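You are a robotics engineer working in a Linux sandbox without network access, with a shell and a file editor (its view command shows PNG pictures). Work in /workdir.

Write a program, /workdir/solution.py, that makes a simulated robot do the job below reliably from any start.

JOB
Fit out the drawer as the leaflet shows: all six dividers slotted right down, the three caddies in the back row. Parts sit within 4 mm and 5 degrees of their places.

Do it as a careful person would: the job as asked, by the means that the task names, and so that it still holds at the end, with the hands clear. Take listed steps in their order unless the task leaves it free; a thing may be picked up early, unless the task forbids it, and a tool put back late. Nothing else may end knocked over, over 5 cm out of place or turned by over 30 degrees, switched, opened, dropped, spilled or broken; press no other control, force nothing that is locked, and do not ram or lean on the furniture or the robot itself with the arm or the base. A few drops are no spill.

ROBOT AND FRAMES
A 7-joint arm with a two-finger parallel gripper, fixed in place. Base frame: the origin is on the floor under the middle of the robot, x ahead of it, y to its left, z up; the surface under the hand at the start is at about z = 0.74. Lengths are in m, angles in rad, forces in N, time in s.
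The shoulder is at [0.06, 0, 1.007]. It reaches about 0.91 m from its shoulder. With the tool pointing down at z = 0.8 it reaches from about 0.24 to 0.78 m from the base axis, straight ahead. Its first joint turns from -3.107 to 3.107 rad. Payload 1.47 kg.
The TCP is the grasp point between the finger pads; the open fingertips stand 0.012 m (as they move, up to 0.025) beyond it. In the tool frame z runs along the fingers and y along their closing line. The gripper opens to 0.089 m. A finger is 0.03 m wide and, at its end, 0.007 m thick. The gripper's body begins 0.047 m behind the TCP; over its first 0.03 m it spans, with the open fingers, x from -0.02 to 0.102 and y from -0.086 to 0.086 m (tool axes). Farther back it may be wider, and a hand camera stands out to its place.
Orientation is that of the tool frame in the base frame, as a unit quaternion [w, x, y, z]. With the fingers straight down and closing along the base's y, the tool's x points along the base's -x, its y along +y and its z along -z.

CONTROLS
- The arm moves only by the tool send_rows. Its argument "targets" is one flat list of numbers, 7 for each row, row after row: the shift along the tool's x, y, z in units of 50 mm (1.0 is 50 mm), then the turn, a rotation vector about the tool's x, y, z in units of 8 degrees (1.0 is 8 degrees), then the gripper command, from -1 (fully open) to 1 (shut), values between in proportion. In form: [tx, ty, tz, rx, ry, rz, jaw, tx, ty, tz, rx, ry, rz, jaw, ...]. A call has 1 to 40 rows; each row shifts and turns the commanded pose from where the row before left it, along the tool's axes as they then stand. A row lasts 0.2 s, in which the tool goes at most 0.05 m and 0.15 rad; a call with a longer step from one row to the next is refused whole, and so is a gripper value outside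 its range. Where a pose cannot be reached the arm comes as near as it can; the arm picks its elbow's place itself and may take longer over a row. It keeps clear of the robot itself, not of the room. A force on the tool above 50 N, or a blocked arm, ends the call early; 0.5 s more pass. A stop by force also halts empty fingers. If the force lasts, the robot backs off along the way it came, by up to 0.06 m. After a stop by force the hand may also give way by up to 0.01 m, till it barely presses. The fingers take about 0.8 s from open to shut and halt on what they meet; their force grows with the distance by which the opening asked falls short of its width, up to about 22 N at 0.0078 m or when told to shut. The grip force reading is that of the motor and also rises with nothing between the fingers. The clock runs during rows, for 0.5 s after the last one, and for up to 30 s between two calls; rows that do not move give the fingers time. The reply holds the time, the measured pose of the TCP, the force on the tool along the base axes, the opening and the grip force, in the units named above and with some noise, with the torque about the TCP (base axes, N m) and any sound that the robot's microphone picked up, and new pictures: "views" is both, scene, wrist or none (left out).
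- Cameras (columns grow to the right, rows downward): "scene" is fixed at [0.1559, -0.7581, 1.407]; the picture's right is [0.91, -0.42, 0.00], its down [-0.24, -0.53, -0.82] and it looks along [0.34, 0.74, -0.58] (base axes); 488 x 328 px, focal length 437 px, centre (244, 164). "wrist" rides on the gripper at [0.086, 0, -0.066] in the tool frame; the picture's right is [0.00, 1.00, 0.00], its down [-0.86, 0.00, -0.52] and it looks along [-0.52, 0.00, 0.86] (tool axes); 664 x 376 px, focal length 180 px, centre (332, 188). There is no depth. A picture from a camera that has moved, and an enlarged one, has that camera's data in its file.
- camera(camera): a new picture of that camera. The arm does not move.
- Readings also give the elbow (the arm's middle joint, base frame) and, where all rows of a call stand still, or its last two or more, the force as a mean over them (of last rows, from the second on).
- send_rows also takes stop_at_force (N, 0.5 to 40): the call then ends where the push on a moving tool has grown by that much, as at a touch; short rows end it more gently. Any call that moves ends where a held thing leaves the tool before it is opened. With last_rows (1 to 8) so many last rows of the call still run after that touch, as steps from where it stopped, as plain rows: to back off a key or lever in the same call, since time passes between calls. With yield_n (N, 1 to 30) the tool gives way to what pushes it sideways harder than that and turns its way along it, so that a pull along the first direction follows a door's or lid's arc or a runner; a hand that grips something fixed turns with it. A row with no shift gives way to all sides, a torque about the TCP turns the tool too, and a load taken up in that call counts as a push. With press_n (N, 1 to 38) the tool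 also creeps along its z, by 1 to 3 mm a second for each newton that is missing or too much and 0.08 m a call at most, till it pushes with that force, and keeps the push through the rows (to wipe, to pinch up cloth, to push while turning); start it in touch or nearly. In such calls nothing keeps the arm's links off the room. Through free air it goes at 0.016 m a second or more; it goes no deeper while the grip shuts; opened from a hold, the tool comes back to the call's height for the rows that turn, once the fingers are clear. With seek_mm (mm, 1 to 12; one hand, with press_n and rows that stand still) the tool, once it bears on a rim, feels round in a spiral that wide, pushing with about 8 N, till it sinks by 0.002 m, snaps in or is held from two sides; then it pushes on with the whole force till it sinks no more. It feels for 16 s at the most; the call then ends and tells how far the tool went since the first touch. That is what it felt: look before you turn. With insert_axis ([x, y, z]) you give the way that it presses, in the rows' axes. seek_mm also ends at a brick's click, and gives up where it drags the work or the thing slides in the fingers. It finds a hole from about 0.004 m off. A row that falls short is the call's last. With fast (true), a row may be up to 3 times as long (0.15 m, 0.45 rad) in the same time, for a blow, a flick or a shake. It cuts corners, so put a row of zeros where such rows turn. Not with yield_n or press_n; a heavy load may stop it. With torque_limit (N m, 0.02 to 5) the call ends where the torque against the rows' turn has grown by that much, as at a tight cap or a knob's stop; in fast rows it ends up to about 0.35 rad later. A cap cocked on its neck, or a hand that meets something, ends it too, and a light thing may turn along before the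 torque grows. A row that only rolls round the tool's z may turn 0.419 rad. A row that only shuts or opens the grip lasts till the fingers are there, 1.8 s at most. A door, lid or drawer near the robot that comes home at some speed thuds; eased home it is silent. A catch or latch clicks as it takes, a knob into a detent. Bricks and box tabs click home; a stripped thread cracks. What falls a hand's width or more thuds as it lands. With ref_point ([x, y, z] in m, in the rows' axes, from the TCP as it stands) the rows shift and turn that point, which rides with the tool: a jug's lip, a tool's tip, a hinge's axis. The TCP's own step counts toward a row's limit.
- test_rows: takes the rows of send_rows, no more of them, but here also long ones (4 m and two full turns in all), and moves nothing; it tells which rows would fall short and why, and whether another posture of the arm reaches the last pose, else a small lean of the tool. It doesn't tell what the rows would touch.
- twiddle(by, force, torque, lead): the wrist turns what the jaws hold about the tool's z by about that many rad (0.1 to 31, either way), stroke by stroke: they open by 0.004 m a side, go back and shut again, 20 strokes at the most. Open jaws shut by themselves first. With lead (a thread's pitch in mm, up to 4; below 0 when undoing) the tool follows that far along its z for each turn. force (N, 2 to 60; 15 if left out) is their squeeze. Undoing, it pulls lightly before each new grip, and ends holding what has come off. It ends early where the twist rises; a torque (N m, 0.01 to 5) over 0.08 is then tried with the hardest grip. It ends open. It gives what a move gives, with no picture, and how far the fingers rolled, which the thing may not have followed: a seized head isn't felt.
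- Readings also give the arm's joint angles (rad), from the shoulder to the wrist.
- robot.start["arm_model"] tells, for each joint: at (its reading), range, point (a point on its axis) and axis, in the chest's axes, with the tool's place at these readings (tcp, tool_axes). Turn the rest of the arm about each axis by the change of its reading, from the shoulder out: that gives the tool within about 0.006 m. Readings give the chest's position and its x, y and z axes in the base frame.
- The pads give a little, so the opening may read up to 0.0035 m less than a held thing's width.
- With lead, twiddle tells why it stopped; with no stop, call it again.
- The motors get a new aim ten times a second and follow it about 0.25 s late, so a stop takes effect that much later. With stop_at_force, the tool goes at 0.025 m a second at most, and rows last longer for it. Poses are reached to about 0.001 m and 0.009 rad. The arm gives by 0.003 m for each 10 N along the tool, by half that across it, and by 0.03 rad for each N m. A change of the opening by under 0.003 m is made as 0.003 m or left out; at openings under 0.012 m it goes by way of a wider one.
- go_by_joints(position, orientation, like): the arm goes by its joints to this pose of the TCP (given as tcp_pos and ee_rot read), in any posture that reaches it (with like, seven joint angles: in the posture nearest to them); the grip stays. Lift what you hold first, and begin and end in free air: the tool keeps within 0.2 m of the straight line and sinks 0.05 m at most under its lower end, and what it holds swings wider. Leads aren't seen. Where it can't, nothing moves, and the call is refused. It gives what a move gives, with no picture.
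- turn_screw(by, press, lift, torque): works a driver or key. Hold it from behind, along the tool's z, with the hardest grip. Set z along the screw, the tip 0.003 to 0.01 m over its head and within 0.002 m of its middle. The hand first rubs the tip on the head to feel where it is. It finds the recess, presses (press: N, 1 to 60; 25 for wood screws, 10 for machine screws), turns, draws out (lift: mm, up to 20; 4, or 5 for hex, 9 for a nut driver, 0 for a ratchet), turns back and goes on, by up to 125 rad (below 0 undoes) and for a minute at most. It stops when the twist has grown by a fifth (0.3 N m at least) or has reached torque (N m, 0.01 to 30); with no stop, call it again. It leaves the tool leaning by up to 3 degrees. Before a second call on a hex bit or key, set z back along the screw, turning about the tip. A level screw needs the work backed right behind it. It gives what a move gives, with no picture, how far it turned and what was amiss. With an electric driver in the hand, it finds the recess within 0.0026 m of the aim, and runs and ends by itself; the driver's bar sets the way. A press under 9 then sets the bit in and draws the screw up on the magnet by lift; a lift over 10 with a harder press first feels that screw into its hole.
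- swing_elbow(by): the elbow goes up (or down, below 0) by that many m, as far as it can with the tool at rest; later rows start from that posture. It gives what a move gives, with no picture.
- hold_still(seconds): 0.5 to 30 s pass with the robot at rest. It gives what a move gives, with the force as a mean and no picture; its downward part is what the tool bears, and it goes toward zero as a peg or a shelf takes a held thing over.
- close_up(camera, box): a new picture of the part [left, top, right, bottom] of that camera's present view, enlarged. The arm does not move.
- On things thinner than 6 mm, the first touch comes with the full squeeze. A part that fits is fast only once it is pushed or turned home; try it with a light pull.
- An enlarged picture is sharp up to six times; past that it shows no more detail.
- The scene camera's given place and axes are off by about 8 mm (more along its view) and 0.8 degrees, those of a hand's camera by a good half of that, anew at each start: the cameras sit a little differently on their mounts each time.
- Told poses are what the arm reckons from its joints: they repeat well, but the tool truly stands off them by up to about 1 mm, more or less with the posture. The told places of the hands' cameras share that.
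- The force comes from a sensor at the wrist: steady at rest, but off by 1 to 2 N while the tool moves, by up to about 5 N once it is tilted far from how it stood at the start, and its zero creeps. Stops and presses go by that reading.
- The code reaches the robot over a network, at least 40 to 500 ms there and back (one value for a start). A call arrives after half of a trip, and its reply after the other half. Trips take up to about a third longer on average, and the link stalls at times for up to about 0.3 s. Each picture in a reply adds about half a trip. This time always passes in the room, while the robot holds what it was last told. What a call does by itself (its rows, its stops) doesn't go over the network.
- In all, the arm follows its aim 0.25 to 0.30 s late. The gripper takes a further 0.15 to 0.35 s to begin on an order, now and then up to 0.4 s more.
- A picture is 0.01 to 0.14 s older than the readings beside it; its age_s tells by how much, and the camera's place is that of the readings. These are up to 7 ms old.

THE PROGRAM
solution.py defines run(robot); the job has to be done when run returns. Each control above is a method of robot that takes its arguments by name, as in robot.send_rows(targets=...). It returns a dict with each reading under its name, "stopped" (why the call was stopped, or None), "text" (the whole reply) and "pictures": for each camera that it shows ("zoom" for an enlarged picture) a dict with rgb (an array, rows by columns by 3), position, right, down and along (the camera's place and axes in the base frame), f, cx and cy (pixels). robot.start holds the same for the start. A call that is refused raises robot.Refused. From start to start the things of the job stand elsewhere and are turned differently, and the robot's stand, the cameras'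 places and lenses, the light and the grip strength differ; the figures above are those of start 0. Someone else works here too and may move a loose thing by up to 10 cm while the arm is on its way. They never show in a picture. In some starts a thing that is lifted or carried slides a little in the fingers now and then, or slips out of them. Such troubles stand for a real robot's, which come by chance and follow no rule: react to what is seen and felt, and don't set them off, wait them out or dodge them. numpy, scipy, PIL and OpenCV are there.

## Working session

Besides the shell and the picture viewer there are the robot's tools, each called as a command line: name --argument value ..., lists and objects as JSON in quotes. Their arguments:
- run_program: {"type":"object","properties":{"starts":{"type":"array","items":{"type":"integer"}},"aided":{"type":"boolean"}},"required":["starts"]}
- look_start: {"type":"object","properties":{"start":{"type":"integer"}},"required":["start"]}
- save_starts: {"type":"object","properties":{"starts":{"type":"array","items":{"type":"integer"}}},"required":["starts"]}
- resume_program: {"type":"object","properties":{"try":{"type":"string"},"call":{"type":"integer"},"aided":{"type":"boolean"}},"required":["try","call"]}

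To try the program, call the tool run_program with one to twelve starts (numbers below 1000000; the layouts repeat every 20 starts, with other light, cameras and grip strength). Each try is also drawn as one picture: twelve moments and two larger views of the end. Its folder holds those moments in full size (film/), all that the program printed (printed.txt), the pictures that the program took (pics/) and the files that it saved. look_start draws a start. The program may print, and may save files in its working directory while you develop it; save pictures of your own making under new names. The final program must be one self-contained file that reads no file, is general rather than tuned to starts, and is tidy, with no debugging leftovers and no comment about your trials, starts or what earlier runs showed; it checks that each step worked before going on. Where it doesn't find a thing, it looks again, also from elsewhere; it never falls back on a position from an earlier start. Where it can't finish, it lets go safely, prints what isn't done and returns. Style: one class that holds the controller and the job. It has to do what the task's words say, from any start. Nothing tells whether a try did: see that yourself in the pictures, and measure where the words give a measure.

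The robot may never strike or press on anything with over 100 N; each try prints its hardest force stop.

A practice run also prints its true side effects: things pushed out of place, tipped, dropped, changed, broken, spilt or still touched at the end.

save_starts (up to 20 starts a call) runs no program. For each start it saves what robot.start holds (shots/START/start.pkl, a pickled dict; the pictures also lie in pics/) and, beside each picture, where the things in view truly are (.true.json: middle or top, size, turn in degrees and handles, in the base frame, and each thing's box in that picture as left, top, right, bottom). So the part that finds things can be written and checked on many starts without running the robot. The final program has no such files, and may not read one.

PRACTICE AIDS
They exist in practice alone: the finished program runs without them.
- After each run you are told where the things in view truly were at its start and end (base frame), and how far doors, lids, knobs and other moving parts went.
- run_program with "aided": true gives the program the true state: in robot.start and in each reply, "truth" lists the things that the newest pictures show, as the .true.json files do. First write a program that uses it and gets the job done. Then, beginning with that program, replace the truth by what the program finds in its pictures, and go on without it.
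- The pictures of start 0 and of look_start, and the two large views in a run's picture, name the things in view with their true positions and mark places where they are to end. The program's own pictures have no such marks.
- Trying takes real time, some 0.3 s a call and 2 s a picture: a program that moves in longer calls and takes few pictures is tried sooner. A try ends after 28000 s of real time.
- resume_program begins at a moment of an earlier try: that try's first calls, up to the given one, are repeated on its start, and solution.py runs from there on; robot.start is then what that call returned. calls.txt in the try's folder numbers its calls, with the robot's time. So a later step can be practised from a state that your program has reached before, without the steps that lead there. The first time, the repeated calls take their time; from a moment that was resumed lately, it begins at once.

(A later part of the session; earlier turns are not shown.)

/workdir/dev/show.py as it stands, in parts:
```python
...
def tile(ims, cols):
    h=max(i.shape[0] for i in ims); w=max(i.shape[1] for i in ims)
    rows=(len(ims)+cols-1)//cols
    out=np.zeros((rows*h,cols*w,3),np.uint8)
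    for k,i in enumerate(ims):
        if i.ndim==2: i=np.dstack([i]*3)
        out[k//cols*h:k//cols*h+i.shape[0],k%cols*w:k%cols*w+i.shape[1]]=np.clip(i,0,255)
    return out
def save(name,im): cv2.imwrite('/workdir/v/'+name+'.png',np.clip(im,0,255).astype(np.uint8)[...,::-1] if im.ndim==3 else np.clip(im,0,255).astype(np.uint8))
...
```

run_program --starts '[32,33,34,35,36,37,38,39,40,41,42,43]'

```text
start 32: the program ran to its end; ended at 687 s after 433 calls; force stops 0; side effects: none; picture: runs/050_start32/film.png
truly, at the start (base frame, m): long divider middle [0.231, 0.476, 0.777], turned 45.0 degrees; long divider middle [0.26, 0.447, 0.777], turned 45.0 degrees; full-width divider middle [0.288, 0.419, 0.777], turned 45.0 degrees; middle divider middle [0.555, 0.153, 0.777], turned 45.0 degrees; short divider middle [0.526, 0.075, 0.777], turned 45.0 degrees; short divider middle [0.632, 0.181, 0.777], turned 45.0 degrees; oak caddy middle [0.539, 0.004, 0.788], turned 45.0 degrees; oak caddy middle [0.621, 0.086, 0.788], turned 45.0 degrees; oak caddy middle [0.703, 0.168, 0.788], turned 45.0 degrees
truly, at the end (base frame, m): long divider middle [0.462, 0.262, 0.783], turned 45.0 degrees; long divider middle [0.396, 0.329, 0.783], turned 45.0 degrees; full-width divider middle [0.47, 0.337, 0.783], turned -45.0 degrees; middle divider middle [0.396, 0.328, 0.783], turned -45.0 degrees; short divider middle [0.322, 0.32, 0.783], turned -45.0 degrees; short divider middle [0.453, 0.19, 0.783], turned 135.0 degrees; oak caddy middle [0.56, 0.293, 0.794], turned 135.0 degrees; oak caddy middle [0.493, 0.36, 0.794], turned 135.0 degrees; oak caddy middle [0.426, 0.426, 0.794], turned 135.0 degrees; grooved drawer middle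 [0.416, 0.283, 0.788], turned -45.0 degrees; parts board middle [0.431, 0.276, 0.751], turned -45.0 degrees; drawer leaflet middle [0.774, 0.494, 0.873], turned -35.0 degrees; orange t-shirt middle [0.754, -0.017, 0.759], its own corners (two of the hem, then the upper outer ends) [[0.771, 0.066, 0.742], [0.793, 0.072, 0.742], [0.815, -0.026, 0.741], [0.832, -0.006, 0.742]], the middle of its top edge [0.693, -0.092, 0.761], 23% lying open
Trying the long divider again: the long divider slid in the fingers.
Trying the long divider again: the long divider slid in the fingers.
Trying the long divider again: the long divider slid in the fingers.
Trying the long divider again: the long divider slid in the fingers.
Trying the long divider again: the long divider slid in the fingers.
Trying the long divider again: the long divider slid in the fingers.
All six dividers and three caddies are in their places.

start 33: the program ran to its end; ended at 642 s after 326 calls; force stops 0; side effects: none; picture: runs/050_start33/film.png
truly, at the start (base frame, m): long divider middle [0.45, 0.222, 0.777], turned 0.0 degrees; long divider middle [0.45, 0.182, 0.777], turned 0.0 degrees; full-width divider middle [0.45, 0.142, 0.777], turned 0.0 degrees; middle divider middle [0.45, -0.235, 0.777], turned 0.0 degrees; short divider middle [0.375, -0.27, 0.777], turned 0.0 degrees; short divider middle [0.525, -0.27, 0.777], turned 0.0 degrees; oak caddy middle [0.334, -0.329, 0.788], turned 0.0 degrees; oak caddy middle [0.45, -0.329, 0.788], turned 0.0 degrees; oak caddy middle [0.566, -0.329, 0.788], turned 0.0 degrees; orange t-shirt middle [0.47, -0.495, 0.759], its own corners (two of the hem, then the upper outer ends) [[0.542, -0.449, 0.742], [0.561, -0.46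, 0.742], [0.508, -0.545, 0.741], [0.534, -0.543, 0.742]], the middle of its top edge [0.375, -0.506, 0.761], 23% lying open; grooved drawer middle [0.443, -0.045, 0.788], turned -90.0 degrees; parts board middle [0.45, -0.06, 0.751], turned -90.0 degrees
truly, at the end (base frame, m): long divider middle [0.461, -0.092, 0.783], turned 0.0 degrees; long divider middle [0.461, 0.002, 0.783], turned 0.0 degrees; full-width divider middle [0.52, -0.045, 0.783], turned -90.0 degrees; middle divider middle [0.461, 0.001, 0.783], turned -90.0 degrees; short divider middle [0.403, 0.048, 0.783], turned -90.0 degrees; short divider middle [0.403, -0.137, 0.783], turned 90.0 degrees; oak caddy middle [0.551, -0.139, 0.794], turned 90.0 degrees; oak caddy middle [0.552, -0.045, 0.794], turned 90.0 degrees; oak caddy middle [0.551, 0.049, 0.794], turned 90.0 degrees; grooved drawer middle [0.443, -0.045, 0.788], turned -90.0 degrees; parts board middle [0.45, -0.06, 0.751], turned -90.0 degrees; drawer leaflet middle [0.799, -0.191, 0.873], turned -83.0 degrees; orange t-shirt middle [0.47, -0.495, 0.759], its own corners (two of the hem, then the upper outer ends) [[0.542, -0.449, 0.742], [0.561, -0.46, 0.742], [0.508, -0.545, 0.741], [0.534, -0.543, 0.742]], the middle of its top edge [0.375, -0.506, 0.761], 23% lying open
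Trying the short divider again: the short divider slid in the fingers.
All six dividers and three caddies are in their places.

start 34: the program ran to its end; ended at 582 s after 335 calls; force stops 0; side effects: none; picture: runs/050_start34/film.png
truly, at the start (base frame, m): long divider middle [0.267, 0.44, 0.777], turned 45.0 degrees; long divider middle [0.295, 0.412, 0.777], turned 45.0 degrees; full-width divider middle [0.323, 0.384, 0.777], turned 45.0 degrees; middle divider middle [0.59, 0.117, 0.777], turned 45.0 degrees; short divider middle [0.562, 0.039, 0.777], turned 45.0 degrees; short divider middle [0.668, 0.146, 0.777], turned 45.0 degrees; oak caddy middle [0.575, -0.031, 0.788], turned 45.0 degrees; oak caddy middle [0.657, 0.051, 0.788], turned 45.0 degrees; oak caddy middle [0.739, 0.133, 0.788], turned 45.0 degrees; grooved drawer middle [0.451, 0.247, 0.788], turned -45.0 degrees; parts board middle [0.467, 0.241, 0.751], turned -45.0 degrees; orange t-shirt middle [0.171, 0.565, 0.757], its own corners (two of the hem, then the upper outer ends) [[0.113, 0.447, 0.742], [0.062, 0.441, 0.742], [0.09, 0.585, 0.741], [0.069, 0.567, 0.741]], the middle of its top edge [0.265, 0.629, 0.742], 25% lying open
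truly, at the end (base frame, m): long divider middle [0.498, 0.227, 0.783], turned 45.0 degrees; long divider middle [0.432, 0.293, 0.783], turned 45.0 degrees; full-width divider middle [0.506, 0.301, 0.783], turned -45.0 degrees; middle divider middle [0.432, 0.292, 0.783], turned -45.0 degrees; short divider middle [0.358, 0.284, 0.783], turned -45.0 degrees; short divider middle [0.489, 0.154, 0.783], turned 135.0 degrees; oak caddy middle [0.595, 0.257, 0.794], turned 135.0 degrees; oak caddy middle [0.529, 0.323, 0.794], turned 135.0 degrees; oak caddy middle [0.462, 0.39, 0.794], turned 135.0 degrees; grooved drawer middle [0.451, 0.247, 0.788], turned -45.0 degrees; parts board middle [0.467, 0.241, 0.751], turned -45.0 degrees; drawer leaflet middle [0.762, 0.508, 0.873], turned -37.0 degrees; orange t-shirt middle [0.789, -0.053, 0.759], its own corners (two of the hem, then the upper outer ends) [[0.807, 0.03, 0.742], [0.828, 0.036, 0.742], [0.851, -0.061, 0.741], [0.868, -0.041, 0.742]], the middle of its top edge [0.729, -0.128, 0.761], 23% lying open
Trying the caddy again: the caddy slid in the fingers.
All six dividers and three caddies are in their places.

start 35: the program ran to its end; ended at 518 s after 319 calls; force stops 0; side effects: none; picture: runs/050_start35/film.png
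truly, at the start (base frame, m): long divider middle [0.302, 0.476, 0.777], turned 45.0 degrees; long divider middle [0.33, 0.447, 0.777], turned 45.0 degrees; full-width divider middle [0.359, 0.419, 0.777], turned 45.0 degrees; middle divider middle [0.625, 0.153, 0.777], turned 45.0 degrees; short divider middle [0.597, 0.075, 0.777], turned 45.0 degrees; short divider middle [0.703, 0.181, 0.777], turned 45.0 degrees; oak caddy middle [0.61, 0.004, 0.788], turned 45.0 degrees; oak caddy middle [0.692, 0.086, 0.788], turned 45.0 degrees; oak caddy middle [0.774, 0.168, 0.788], turned 45.0 degrees
truly, at the end (base frame, m): long divider middle [0.533, 0.263, 0.783], turned 45.0 degrees; long divider middle [0.467, 0.329, 0.783], turned 45.0 degrees; full-width divider middle [0.541, 0.337, 0.783], turned -45.0 degrees; middle divider middle [0.468, 0.328, 0.783], turned -45.0 degrees; short divider middle [0.394, 0.32, 0.783], turned -45.0 degrees; short divider middle [0.524, 0.189, 0.783], turned 135.0 degrees; oak caddy middle [0.63, 0.293, 0.794], turned 135.0 degrees; oak caddy middle [0.564, 0.359, 0.794], turned 135.0 degrees; oak caddy middle [0.498, 0.425, 0.794], turned 135.0 degrees; grooved drawer middle [0.487, 0.283, 0.788], turned -45.0 degrees; parts board middle [0.502, 0.276, 0.751], turned -45.0 degrees; drawer leaflet middle [0.79, 0.447, 0.873], turned -47.0 degrees; orange t-shirt middle [0.824, -0.017, 0.759], its own corners (two of the hem, then the upper outer ends) [[0.842, 0.066, 0.742], [0.863, 0.072, 0.742], [0.886, -0.026, 0.741], [0.903, -0.006, 0.742]], the middle of its top edge [0.764, -0.092, 0.761], 23% lying open
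All six dividers and three caddies are in their places.

start 36: the program ran to its end; ended at 595 s after 326 calls; force stops 0; side effects: none; picture: runs/050_start36/film.png
truly, at the start (base frame, m): long divider middle [0.267, 0.582, 0.777], turned 45.0 degrees; long divider middle [0.295, 0.553, 0.777], turned 45.0 degrees; full-width divider middle [0.323, 0.525, 0.777], turned 45.0 degrees; middle divider middle [0.59, 0.259, 0.777], turned 45.0 degrees; short divider middle [0.562, 0.181, 0.777], turned 45.0 degrees; short divider middle [0.668, 0.287, 0.777], turned 45.0 degrees; oak caddy middle [0.574, 0.11, 0.788], turned 45.0 degrees; oak caddy middle [0.656, 0.192, 0.788], turned 45.0 degrees; oak caddy middle [0.738, 0.274, 0.788], turned 45.0 degrees
truly, at the end (base frame, m): long divider middle [0.497, 0.369, 0.783], turned 45.0 degrees; long divider middle [0.431, 0.436, 0.783], turned 45.0 degrees; full-width divider middle [0.505, 0.443, 0.783], turned -45.0 degrees; middle divider middle [0.432, 0.434, 0.783], turned -45.0 degrees; short divider middle [0.358, 0.427, 0.783], turned -45.0 degrees; short divider middle [0.489, 0.295, 0.783], turned 135.0 degrees; oak caddy middle [0.594, 0.4, 0.794], turned 135.0 degrees; oak caddy middle [0.528, 0.466, 0.794], turned 135.0 degrees; oak caddy middle [0.461, 0.532, 0.794], turned 135.0 degrees; grooved drawer middle [0.451, 0.389, 0.788], turned -45.0 degrees; parts board middle [0.467, 0.382, 0.751], turned -45.0 degrees; drawer leaflet middle [0.767, 0.6, 0.873], turned -25.0 degrees; orange t-shirt middle [0.789, 0.089, 0.759], its own corners (two of the hem, then the upper outer ends) [[0.807, 0.172, 0.742], [0.828, 0.178, 0.742], [0.851, 0.08, 0.741], [0.868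, 0.1, 0.742]], the middle of its top edge [0.729, 0.014, 0.761], 23% lying open
Trying the full-width divider again: the full-width divider slid in the fingers.
All six dividers and three caddies are in their places.

start 37: the program ran to its end; ended at 504 s after 308 calls; force stops 0; side effects: none; picture: runs/050_start37/film.png
truly, at the start (base frame, m): long divider middle [0.161, 0.546, 0.777], turned 45.0 degrees; long divider middle [0.189, 0.518, 0.777], turned 45.0 degrees; full-width divider middle [0.217, 0.49, 0.777], turned 45.0 degrees; middle divider middle [0.484, 0.223, 0.777], turned 45.0 degrees; short divider middle [0.456, 0.145, 0.777], turned 45.0 degrees; short divider middle [0.562, 0.252, 0.777], turned 45.0 degrees; oak caddy middle [0.468, 0.075, 0.788], turned 45.0 degrees; oak caddy middle [0.55, 0.157, 0.788], turned 45.0 degrees; oak caddy middle [0.632, 0.239, 0.788], turned 45.0 degrees; grooved drawer middle [0.345, 0.353, 0.788], turned -45.0 degrees; orange t-shirt middle [0.683, 0.053, 0.759], its own corners (two of the hem, then the upper outer ends) [[0.701, 0.136, 0.742], [0.722, 0.142, 0.742], [0.744, 0.045, 0.741], [0.761, 0.065, 0.742]], the middle of its top edge [0.623, -0.022, 0.761], 23% lying open; parts board middle [0.36, 0.347, 0.751], turned -45.0 degrees
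truly, at the end (base frame, m): long divider middle [0.392, 0.333, 0.783], turned 45.0 degrees; long divider middle [0.325, 0.4, 0.783], turned 45.0 degrees; full-width divider middle [0.399, 0.408, 0.783], turned 135.0 degrees; middle divider middle [0.326, 0.399, 0.783], turned -45.0 degrees; short divider middle [0.252, 0.391, 0.783], turned -45.0 degrees; short divider middle [0.383, 0.26, 0.783], turned 135.0 degrees; oak caddy middle [0.488, 0.364, 0.794], turned 135.0 degrees; oak caddy middle [0.423, 0.43, 0.794], turned 135.0 degrees; oak caddy middle [0.355, 0.497, 0.794], turned 135.0 degrees; grooved drawer middle [0.345, 0.353, 0.788], turned -45.0 degrees; parts board middle [0.361, 0.347, 0.751], turned -45.0 degrees; drawer leaflet middle [0.565, 0.634, 0.873], turned -43.0 degrees; orange t-shirt middle [0.683, 0.053, 0.759], its own corners (two of the hem, then the upper outer ends) [[0.701, 0.136, 0.742], [0.722, 0.142, 0.742], [0.744, 0.045, 0.741], [0.761, 0.065, 0.742]], the middle of its top edge [0.623, -0.022, 0.761], 23% lying open
All six dividers and three caddies are in their places.

start 38: the program ran to its end; ended at 567 s after 308 calls; force stops 0; side effects: none; picture: runs/050_start38/film.png
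truly, at the start (base frame, m): long divider middle [0.4, 0.172, 0.777], turned 0.0 degrees; long divider middle [0.4, 0.132, 0.777], turned 0.0 degrees; full-width divider middle [0.4, 0.092, 0.777], turned 0.0 degrees; middle divider middle [0.4, -0.285, 0.777], turned 0.0 degrees; short divider middle [0.325, -0.32, 0.777], turned 0.0 degrees; short divider middle [0.475, -0.32, 0.777], turned 0.0 degrees; oak caddy middle [0.284, -0.379, 0.788], turned 0.0 degrees; oak caddy middle [0.4, -0.379, 0.788], turned 0.0 degrees; oak caddy middle [0.516, -0.379, 0.788], turned 0.0 degrees; grooved drawer middle [0.393, -0.095, 0.788], turned -90.0 degrees; parts board middle [0.4, -0.11, 0.751], turned -90.0 degrees
truly, at the end (base frame, m): long divider middle [0.413, -0.142, 0.783], turned 0.0 degrees; long divider middle [0.413, -0.048, 0.783], turned 0.0 degrees; full-width divider middle [0.471, -0.095, 0.783], turned -90.0 degrees; middle divider middle [0.413, -0.049, 0.783], turned -90.0 degrees; short divider middle [0.355, -0.002, 0.783], turned -90.0 degrees; short divider middle [0.355, -0.187, 0.783], turned 90.0 degrees; oak caddy middle [0.503, -0.188, 0.794], turned 90.0 degrees; oak caddy middle [0.503, -0.095, 0.794], turned 90.0 degrees; oak caddy middle [0.503, -0.001, 0.794], turned 90.0 degrees; grooved drawer middle [0.394, -0.095, 0.788], turned -90.0 degrees; parts board middle [0.4, -0.11, 0.751], turned -90.0 degrees; drawer leaflet middle [0.839, -0.189, 0.873], turned -83.0 degrees; orange t-shirt middle [0.42, -0.545, 0.759], its own corners (two of the hem, then the upper outer ends) [[0.491, -0.499, 0.742], [0.511, -0.51, 0.742], [0.458, -0.595, 0.741], [0.484, -0.593, 0.742]], the middle of its top edge [0.325, -0.556, 0.761],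 23% lying open
All six dividers and three caddies are in their places.

start 39: the program ran to its end; ended at 564 s after 308 calls; force stops 0; side effects: none; picture: runs/050_start39/film.png
truly, at the start (base frame, m): long divider middle [0.267, 0.511, 0.777], turned 45.0 degrees; long divider middle [0.295, 0.483, 0.777], turned 45.0 degrees; full-width divider middle [0.323, 0.454, 0.777], turned 45.0 degrees; middle divider middle [0.59, 0.188, 0.777], turned 45.0 degrees; short divider middle [0.562, 0.11, 0.777], turned 45.0 degrees; short divider middle [0.668, 0.216, 0.777], turned 45.0 degrees; oak caddy middle [0.575, 0.039, 0.788], turned 45.0 degrees; oak caddy middle [0.657, 0.122, 0.788], turned 45.0 degrees; oak caddy middle [0.738, 0.204, 0.788], turned 45.0 degrees; grooved drawer middle [0.451, 0.318, 0.788], turned -45.0 degrees; parts board middle [0.467, 0.311, 0.751], turned -45.0 degrees
truly, at the end (base frame, m): long divider middle [0.497, 0.298, 0.783], turned 45.0 degrees; long divider middle [0.431, 0.364, 0.783], turned 45.0 degrees; full-width divider middle [0.505, 0.372, 0.783], turned -45.0 degrees; middle divider middle [0.432, 0.363, 0.783], turned -45.0 degrees; short divider middle [0.358, 0.355, 0.783], turned -45.0 degrees; short divider middle [0.488, 0.224, 0.783], turned 135.0 degrees; oak caddy middle [0.595, 0.328, 0.794], turned 135.0 degrees; oak caddy middle [0.528, 0.395, 0.794], turned 135.0 degrees; oak caddy middle [0.462, 0.46, 0.794], turned 135.0 degrees; grooved drawer middle [0.451, 0.318, 0.788], turned -45.0 degrees; parts board middle [0.467, 0.311, 0.751], turned -45.0 degrees; drawer leaflet middle [0.728, 0.596, 0.873], turned -52.0 degrees; orange t-shirt middle [0.789,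 0.018, 0.759], its own corners (two of the hem, then the upper outer ends) [[0.807, 0.101, 0.742], [0.828, 0.107, 0.742], [0.851, 0.009, 0.741], [0.868, 0.029, 0.742]], the middle of its top edge [0.729, -0.057, 0.761], 23% lying open
All six dividers and three caddies are in their places.

start 40: the program ran to its end; ended at 790 s after 458 calls; force stops 0; side effects: none; picture: runs/050_start40/film.png
truly, at the start (base frame, m): long divider middle [0.45, 0.272, 0.777], turned 0.0 degrees; long divider middle [0.45, 0.232, 0.777], turned 0.0 degrees; full-width divider middle [0.45, 0.192, 0.777], turned 0.0 degrees; middle divider middle [0.45, -0.185, 0.777], turned 0.0 degrees; short divider middle [0.375, -0.22, 0.777], turned 0.0 degrees; short divider middle [0.525, -0.22, 0.777], turned 0.0 degrees; oak caddy middle [0.334, -0.279, 0.788], turned 0.0 degrees; oak caddy middle [0.45, -0.279, 0.788], turned 0.0 degrees; oak caddy middle [0.566, -0.279, 0.788], turned 0.0 degrees; orange t-shirt middle [0.471, 0.428, 0.757], its own corners (two of the hem, then the upper outer ends) [[0.346, 0.386, 0.742], [0.306, 0.417, 0.742], [0.427, 0.5, 0.741], [0.399, 0.502, 0.741]], the middle of its top edge [0.583, 0.407, 0.742], 25% lying open; grooved drawer middle [0.444, 0.005, 0.788], turned -90.0 degrees; parts board middle [0.45, -0.01, 0.751], turned -90.0 degrees
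truly, at the end (base frame, m): long divider middle [0.463, -0.041, 0.783], turned 0.0 degrees; long divider middle [0.463, 0.052, 0.783], turned 0.0 degrees; full-width divider middle [0.521, 0.006, 0.783], turned -90.0 degrees; middle divider middle [0.463, 0.051, 0.783], turned -90.0 degrees; short divider middle [0.405, 0.098, 0.783], turned -90.0 degrees; short divider middle [0.405, -0.087, 0.783], turned 90.0 degrees; oak caddy middle [0.553, -0.089, 0.794], turned 90.0 degrees; oak caddy middle [0.553, 0.005, 0.794], turned 90.0 degrees; oak caddy middle [0.553, 0.1, 0.794], turned 90.0 degrees; grooved drawer middle [0.444, 0.005, 0.788], turned -90.0 degrees; parts board middle [0.45, -0.01, 0.751], turned -90.0 degrees; drawer leaflet middle [0.876, -0.099, 0.873], turned -79.0 degrees; orange t-shirt middle [0.47, -0.445, 0.759], its own corners (two of the hem, then the upper outer ends) [[0.542, -0.399, 0.742], [0.561, -0.41, 0.742], [0.508, -0.495, 0.741], [0.534, -0.493, 0.742]], the middle of its top edge [0.375, -0.456, 0.761], 23% lying open
Trying the long divider again: the long divider slid in the fingers.
Trying the long divider again: the long divider slid in the fingers.
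Trying the full-width divider again: stopped in row 5: the held thing left the tool; the commanded pose is now the measured one.
Trying the caddy again: the caddy slid in the fingers.
All six dividers and three caddies are in their places.

start 41: the program ran to its end; ended at 593 s after 371 calls; force stops 0; side effects: none; picture: runs/050_start41/film.png
truly, at the start (base frame, m): long divider middle [0.267, 0.511, 0.777], turned 45.0 degrees; long divider middle [0.295, 0.483, 0.777], turned 45.0 degrees; full-width divider middle [0.323, 0.454, 0.777], turned 45.0 degrees; middle divider middle [0.59, 0.188, 0.777], turned 45.0 degrees; short divider middle [0.562, 0.11, 0.777], turned 45.0 degrees; short divider middle [0.668, 0.216, 0.777], turned 45.0 degrees; oak caddy middle [0.575, 0.039, 0.788], turned 45.0 degrees; oak caddy middle [0.657, 0.122, 0.788], turned 45.0 degrees; oak caddy middle [0.738, 0.204, 0.788], turned 45.0 degrees
truly, at the end (base frame, m): long divider middle [0.497, 0.298, 0.783], turned 45.0 degrees; long divider middle [0.431, 0.364, 0.783], turned 45.0 degrees; full-width divider middle [0.505, 0.372, 0.783], turned -45.0 degrees; middle divider middle [0.432, 0.363, 0.783], turned -45.0 degrees; short divider middle [0.358, 0.355, 0.783], turned -45.0 degrees; short divider middle [0.488, 0.224, 0.783], turned 135.0 degrees; oak caddy middle [0.595, 0.327, 0.794], turned 135.0 degrees; oak caddy middle [0.528, 0.394, 0.794], turned 135.0 degrees; oak caddy middle [0.461, 0.46, 0.794], turned 135.0 degrees; grooved drawer middle [0.451, 0.318, 0.788], turned -45.0 degrees; parts board middle [0.467, 0.311, 0.751], turned -45.0 degrees; drawer leaflet middle [0.833, 0.504, 0.873], turned -48.0 degrees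; orange t-shirt middle [0.789, 0.018, 0.759], its own corners (two of the hem, then the upper outer ends) [[0.807, 0.101, 0.742], [0.828, 0.107, 0.742], [0.851, 0.009, 0.741], [0.868, 0.029, 0.742]], the middle of its top edge [0.729, -0.057, 0.761], 23% lying open
Trying the long divider again: the long divider slid in the fingers.
Trying the caddy again: the caddy slid in the fingers.
Trying the caddy again: the caddy slid in the fingers.
All six dividers and three caddies are in their places.

start 42: the program ran to its end; ended at 645 s after 359 calls; force stops 0; side effects: none; picture: runs/050_start42/film.png
truly, at the start (base frame, m): long divider middle [0.196, 0.582, 0.777], turned 45.0 degrees; long divider middle [0.224, 0.553, 0.777], turned 45.0 degrees; full-width divider middle [0.253, 0.525, 0.777], turned 45.0 degrees; middle divider middle [0.519, 0.259, 0.777], turned 45.0 degrees; short divider middle [0.491, 0.181, 0.777], turned 45.0 degrees; short divider middle [0.597, 0.287, 0.777], turned 45.0 degrees; oak caddy middle [0.504, 0.11, 0.788], turned 45.0 degrees; oak caddy middle [0.586, 0.192, 0.788], turned 45.0 degrees; oak caddy middle [0.668, 0.274, 0.788], turned 45.0 degrees; grooved drawer middle [0.38, 0.388, 0.788], turned -45.0 degrees; parts board middle [0.396, 0.382, 0.751], turned -45.0 degrees; orange t-shirt middle [0.718, 0.089, 0.759], its own corners (two of the hem, then the upper outer ends) [[0.736, 0.172, 0.742], [0.757, 0.178, 0.742], [0.78, 0.08, 0.741], [0.797, 0.1, 0.742]], the middle of its top edge [0.658, 0.014, 0.761], 23% lying open
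truly, at the end (base frame, m): long divider middle [0.426, 0.368, 0.783], turned 45.0 degrees; long divider middle [0.36, 0.434, 0.783], turned 45.0 degrees; full-width divider middle [0.434, 0.442, 0.783], turned 135.0 degrees; middle divider middle [0.361, 0.434, 0.783], turned -45.0 degrees; short divider middle [0.287, 0.425, 0.783], turned -45.0 degrees; short divider middle [0.418, 0.294, 0.783], turned 135.0 degrees; oak caddy middle [0.523, 0.397, 0.794], turned 135.0 degrees; oak caddy middle [0.457, 0.465, 0.794], turned 135.0 degrees; oak caddy middle [0.39, 0.531, 0.794], turned 135.0 degrees; grooved drawer middle [0.38, 0.388, 0.788], turned -45.0 degrees; parts board middle [0.396, 0.382, 0.751], turned -45.0 degrees; drawer leaflet middle [0.624, 0.631, 0.873], turned -36.0 degrees; orange t-shirt middle [0.718, 0.089, 0.759], its own corners (two of the hem, then the upper outer ends) [[0.736, 0.172, 0.742], [0.757, 0.178, 0.742], [0.78, 0.08, 0.741], [0.797, 0.1, 0.742]], the middle of its top edge [0.658, 0.014, 0.761], 23% lying open
Trying the long divider again: stopped in row 3: the held thing left the tool; the commanded pose is now the measured one.
All six dividers and three caddies are in their places.

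start 43: the program ran to its end; ended at 492 s after 308 calls; force stops 0; side effects: none; picture: runs/050_start43/film.png
truly, at the start (base frame, m): long divider middle [0.161, 0.617, 0.777], turned 45.0 degrees; long divider middle [0.189, 0.589, 0.777], turned 45.0 degrees; full-width divider middle [0.217, 0.56, 0.777], turned 45.0 degrees; middle divider middle [0.484, 0.294, 0.777], turned 45.0 degrees; short divider middle [0.456, 0.216, 0.777], turned 45.0 degrees; short divider middle [0.562, 0.322, 0.777], turned 45.0 degrees; oak caddy middle [0.468, 0.145, 0.788], turned 45.0 degrees; oak caddy middle [0.55, 0.227, 0.788], turned 45.0 degrees; oak caddy middle [0.633, 0.309, 0.788], turned 45.0 degrees; grooved drawer middle [0.345, 0.424, 0.788], turned -45.0 degrees; parts board middle [0.361, 0.417, 0.751], turned -45.0 degrees
truly, at the end (base frame, m): long divider middle [0.392, 0.404, 0.783], turned 45.0 degrees; long divider middle [0.325, 0.47, 0.783], turned 45.0 degrees; full-width divider middle [0.399, 0.478, 0.783], turned 135.0 degrees; middle divider middle [0.326, 0.469, 0.783], turned -45.0 degrees; short divider middle [0.252, 0.461, 0.783], turned -45.0 degrees; short divider middle [0.383, 0.331, 0.783], turned 135.0 degrees; oak caddy middle [0.488, 0.434, 0.794], turned 135.0 degrees; oak caddy middle [0.422, 0.5, 0.794], turned 135.0 degrees; oak caddy middle [0.356, 0.567, 0.794], turned 135.0 degrees; grooved drawer middle [0.345, 0.424, 0.788], turned -45.0 degrees; parts board middle [0.361, 0.417, 0.751], turned -45.0 degrees; drawer leaflet middle [0.623, 0.637, 0.873], turned -39.0 degrees; orange t-shirt middle [0.683, 0.124, 0.759], its own corners (two of the hem, then the upper outer ends)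 [[0.701, 0.207, 0.742], [0.722, 0.213, 0.742], [0.744, 0.115, 0.741], [0.761, 0.135, 0.742]], the middle of its top edge [0.623, 0.049, 0.761], 23% lying open
All six dividers and three caddies are in their places.
```

```bash
cd /workdir; ls runs/050_start32 runs/050_start32/pics | head -20; cat > dev/chk.py <<'EOF'
"""chk.py: rows 'start yaw | drawer x y | 9 x (x y)' in mm -> errors in the drawer's frame"""
import sys, numpy as np
P=np.array([(0,-47),(0,47),(58,0),(0,45.7),(-58,92.7),(-58,-92.7),(89.5,-94),(89.5,0),(89.5,94)])
for l in sys.stdin:
    v=[float(x) for x in l.replace('|',' ').split()]; a=np.radians(v[1]); R=np.array([[np.cos(a),np.sin(a)],[-np.sin(a),np.cos(a)]])
    E=(np.reshape(v[4:],(9,2))-v[2:4])@R.T-(18.5,0)-P
    print(int(v[0]),'worst %.1f mm'%np.linalg.norm(E,axis=1).max(),np.round(np.linalg.norm(E,axis=1),1))
EOF
python dev/chk.py <<'EOF'
32 45|416 283|462 262 396 329 470 337 396 328 322 320 453 190 560 293 493 360 426 426
33 0|443 -45|461 -92 461 2 520 -45 461 1 403 48 403 -137 551 -139 552 -45 551 49
34 45|451 247|498 227 432 293 506 301 432 292 358 284 489 154 595 257 529 323 462 390
35 45|487 283|533 263 467 329 541 337 468 328 394 320 524 189 630 293 564 359 498 425
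36 45|451 389|497 369 431 436 505 443 432 434 358 427 489 295 594 400 528 466 461 532
37 45|345 353|392 333 325 400 399 408 326 399 252 391 383 260 488 364 423 430 355 497
38 0|394 -95|413 -142 413 -48 471 -95 413 -49 355 -2 355 -187 503 -188 503 -95 503 -1
39 45|451 318|497 298 431 364 505 372 432 363 358 355 488 224 595 328 528 395 462 460
40 0|444 5|463 -41 463 52 521 6 463 51 405 98 405 -87 553 -89 553 5 553 100
41 45|451 318|497 298 431 364 505 372 432 363 358 355 488 224 595 327 528 394 461 460
42 45|380 388|426 368 360 434 434 442 361 434 287 425 418 294 523 397 457 465 390 531
43 45|345 424|392 404 325 470 399 478 326 469 252 461 383 331 488 434 422 500 356 567
EOF
```

```text
runs/050_start32:
calls.txt
film
film.png
pics
printed.txt
solution.py

runs/050_start32/pics:
000_scene.json
000_scene.png
000_wrist.json
000_wrist.png
002_wrist.json
002_wrist.png
005_wrist.json
005_wrist.png
008_wrist.json
008_wrist.png
011_wrist.json
32 worst 1.2 mm [0.9 0.4 0.1 0.9 0.8 0.8 1.2 0.9 0.2]
33 worst 1.0 mm [0.5 0.5 0.5 0.6 0.6 0.9 0.  1.  0. ]
34 worst 1.7 mm [0.7 1.2 0.9 0.5 0.8 0.6 1.2 1.7 1.1]
35 worst 1.4 mm [0.4 0.4 0.1 0.5 0.8 0.8 0.2 0.7 1.4]
36 worst 1.1 mm [0.4 0.7 0.1 0.5 0.6 0.6 1.1 0.9 0.2]
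37 worst 1.8 mm [0.7 0.7 0.9 0.6 0.6 0.6 1.1 1.8 1.2]
38 worst 1.4 mm [0.5 0.5 0.5 0.6 0.6 0.9 1.4 1.  1. ]
39 worst 1.4 mm [0.4 0.4 0.1 0.5 0.8 0.8 1.2 0.9 1.4]
40 worst 1.4 mm [1.1 0.5 1.1 0.6 0.6 0.9 1.  1.  1.4]
41 worst 1.5 mm [0.4 0.4 0.1 0.5 0.8 0.8 1.5 0.7 0.8]
42 worst 0.9 mm [0.4 0.4 0.1 0.6 0.8 0.6 0.9 0.9 0.2]
43 worst 1.1 mm [0.7 0.4 0.1 0.5 0.8 0.6 0.2 0.7 1.1]
```

View /workdir/runs/050_start32/film.png

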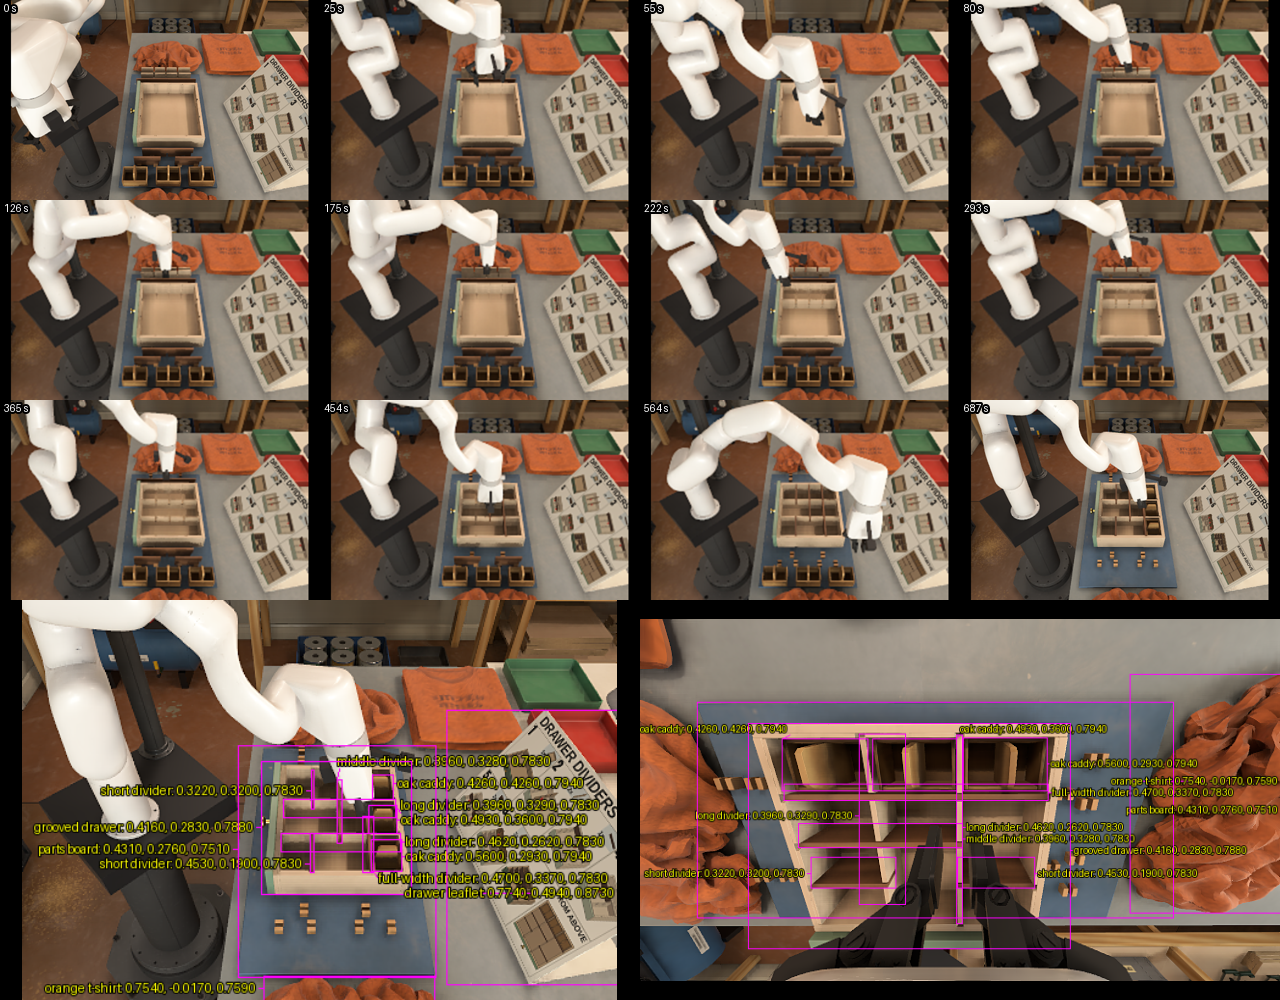

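```bash
cd /workdir; ls runs/050_start32/pics/*.png | xargs -n1 basename | sed -n 14,52p | tr '\n' ' '; cat > dev/tilep.py <<'EOF'
"""tilep.py RUN n n n: tile pictures of a release run by call number"""
import sys, glob, cv2
from show import *
ims=[]
for a in sys.argv[1:]:
    if '_' in a: run=a; continue
    f=glob.glob(f'/workdir/runs/{run}/pics/{int(a):03d}_*.png')[0]; im=cv2.imread(f); cv2.putText(im,run+' '+a,(4,14),0,0.5,(255,255,0),1); ims.append(im[...,::-1])
save('a',tile(ims,3 if len(ims)!=4 else 2))
EOF
cat dev/show.py
```

```text
033_zoom.png 036_zoom.png 038_zoom.png 044_zoom.png 047_zoom.png 055_zoom.png 057_zoom.png 059_zoom.png 062_zoom.png 064_zoom.png 067_zoom.png 069_zoom.png 075_zoom.png 078_zoom.png 085_zoom.png 087_zoom.png 090_zoom.png 092_zoom.png 094_zoom.png 097_zoom.png 099_zoom.png 105_zoom.png 108_zoom.png 115_zoom.png 117_zoom.png 123_zoom.png 126_zoom.png 128_zoom.png 129_wrist.png 131_zoom.png 132_wrist.png 141_zoom.png 146_zoom.png 148_zoom.png 151_zoom.png 153_zoom.png 155_zoom.png 158_zoom.png 160_zoom.png import sys, pickle
sys.path.insert(0,'/workdir')
import numpy as np, cv2
def tile(ims, cols):
    h=max(i.shape[0] for i in ims); w=max(i.shape[1] for i in ims)
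    rows=(len(ims)+cols-1)//cols
    out=np.zeros((rows*h,cols*w,3),np.uint8)
    for k,i in enumerate(ims):
        if i.ndim==2: i=np.dstack([i]*3)
        out[k//cols*h:k//cols*h+i.shape[0],k%cols*w:k%cols*w+i.shape[1]]=np.clip(i,0,255)
    return out
def save(name,im): cv2.imwrite('/workdir/v/'+name+'.png',np.clip(im,0,255).astype(np.uint8)[...,::-1] if im.ndim==3 else np.clip(im,0,255).astype(np.uint8))
def outline(S,im,view,shape,T,bodies=(),colour=(0,255,0),k=1):
    P=S.apply(T,shape.points); px,d=S.project(view,P)
    ok=~S.hidden(P,view.camera[:3,3],list(bodies)+[(shape.boxes,T)]+view.bodies)&(d>0.02)
    for p in px[ok]:
        if abs(p).max()<5000: cv2.circle(im,(int(((p[0]+.5)*k-.5)*16),int(((p[1]+.5)*k-.5)*16)),12,colour,-1,cv2.LINE_AA,4)
    return im
```

```bash
cd /workdir/dev; python tilep.py 050_start32 44 47 75 78 105 108 123 126 128
```

```text
(no output)
```

View /workdir/v/a.png

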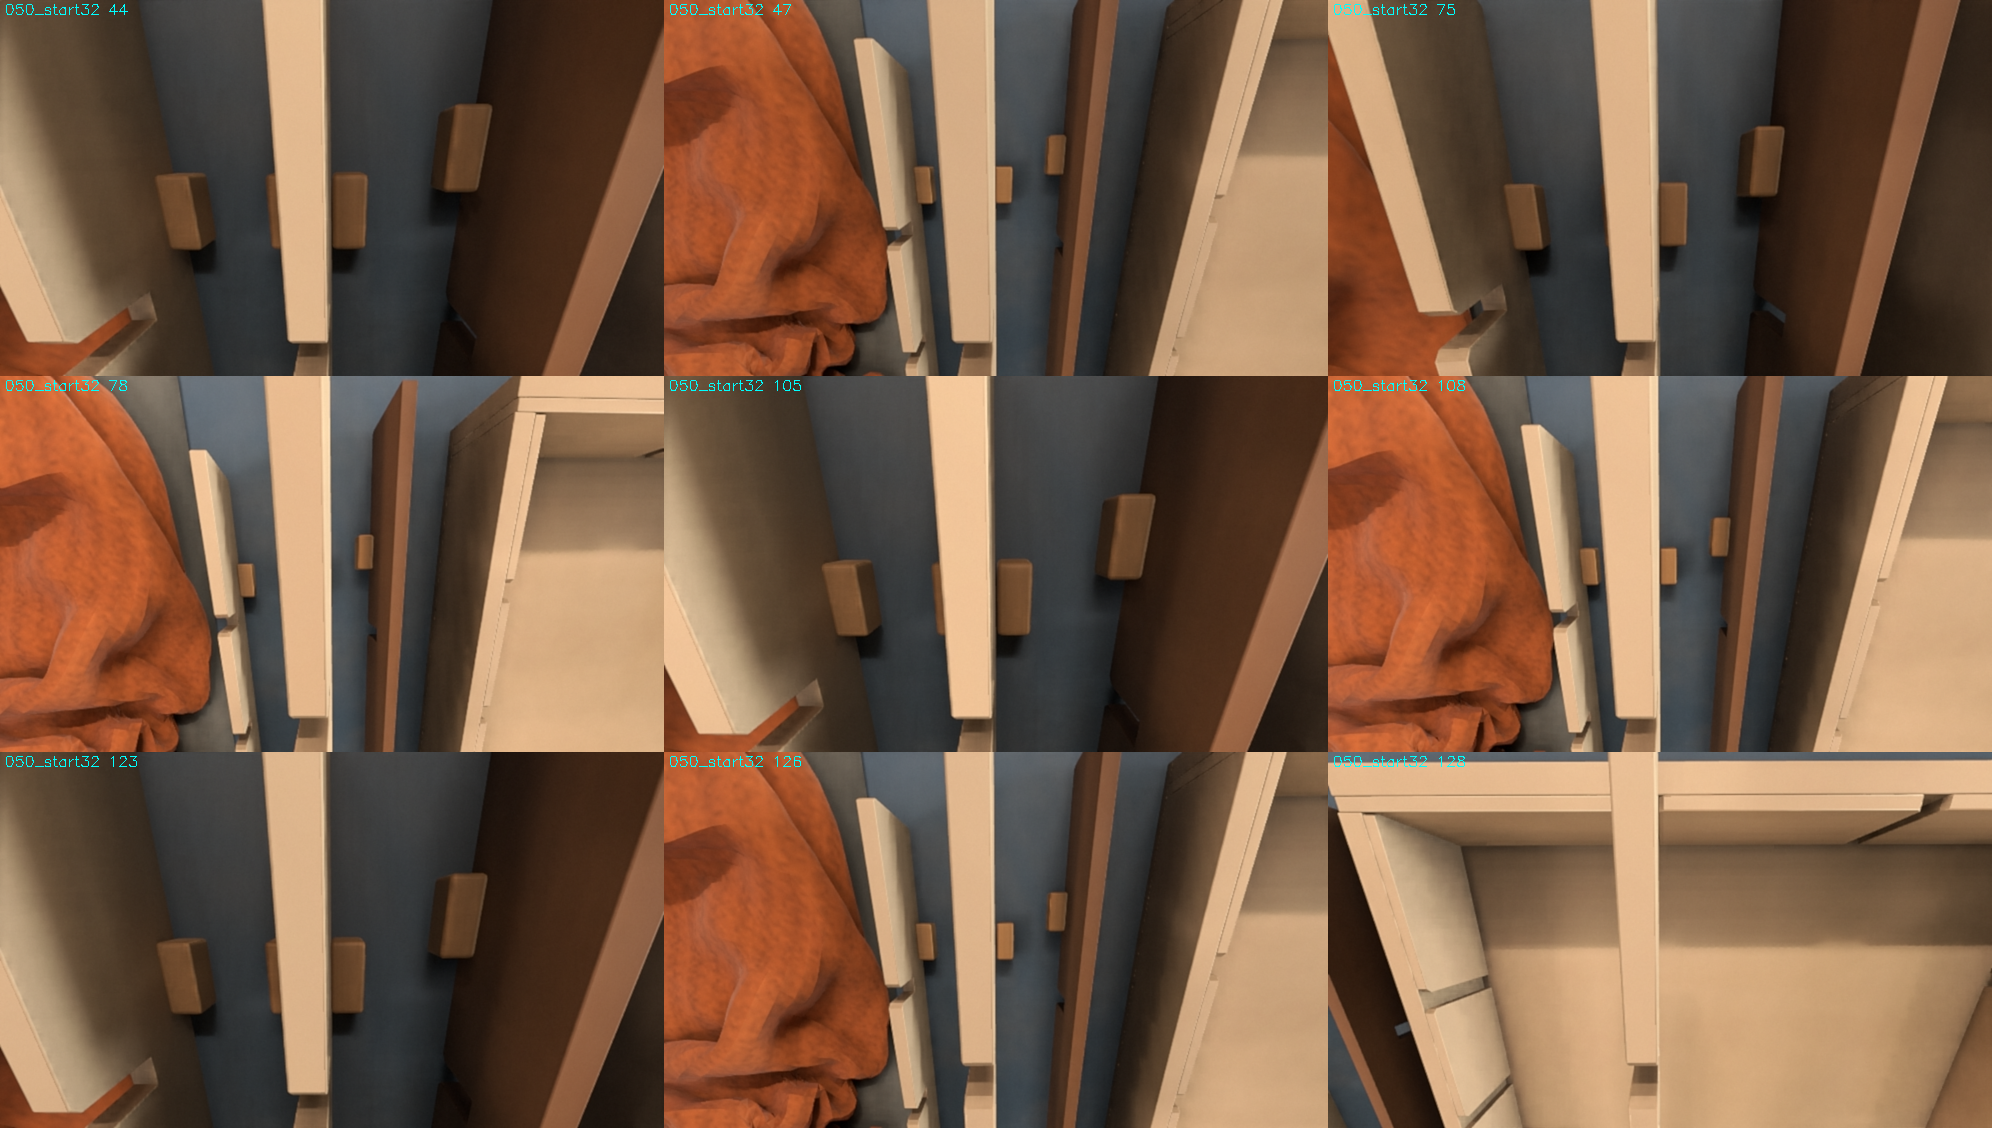

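```bash
cd /workdir; cmp solution.py dev/release1.py && echo same; wc -l solution.py dev/lib.py dev/job.py; ls; ls runs 2>/dev/null | tail -5
```

```text
same
  1727 solution.py
   826 dev/lib.py
   948 dev/job.py
  3501 total
dev
pics
runs
shots
solution.py
start0
trace.txt
v
050_start39
050_start40
050_start41
050_start42
050_start43
```

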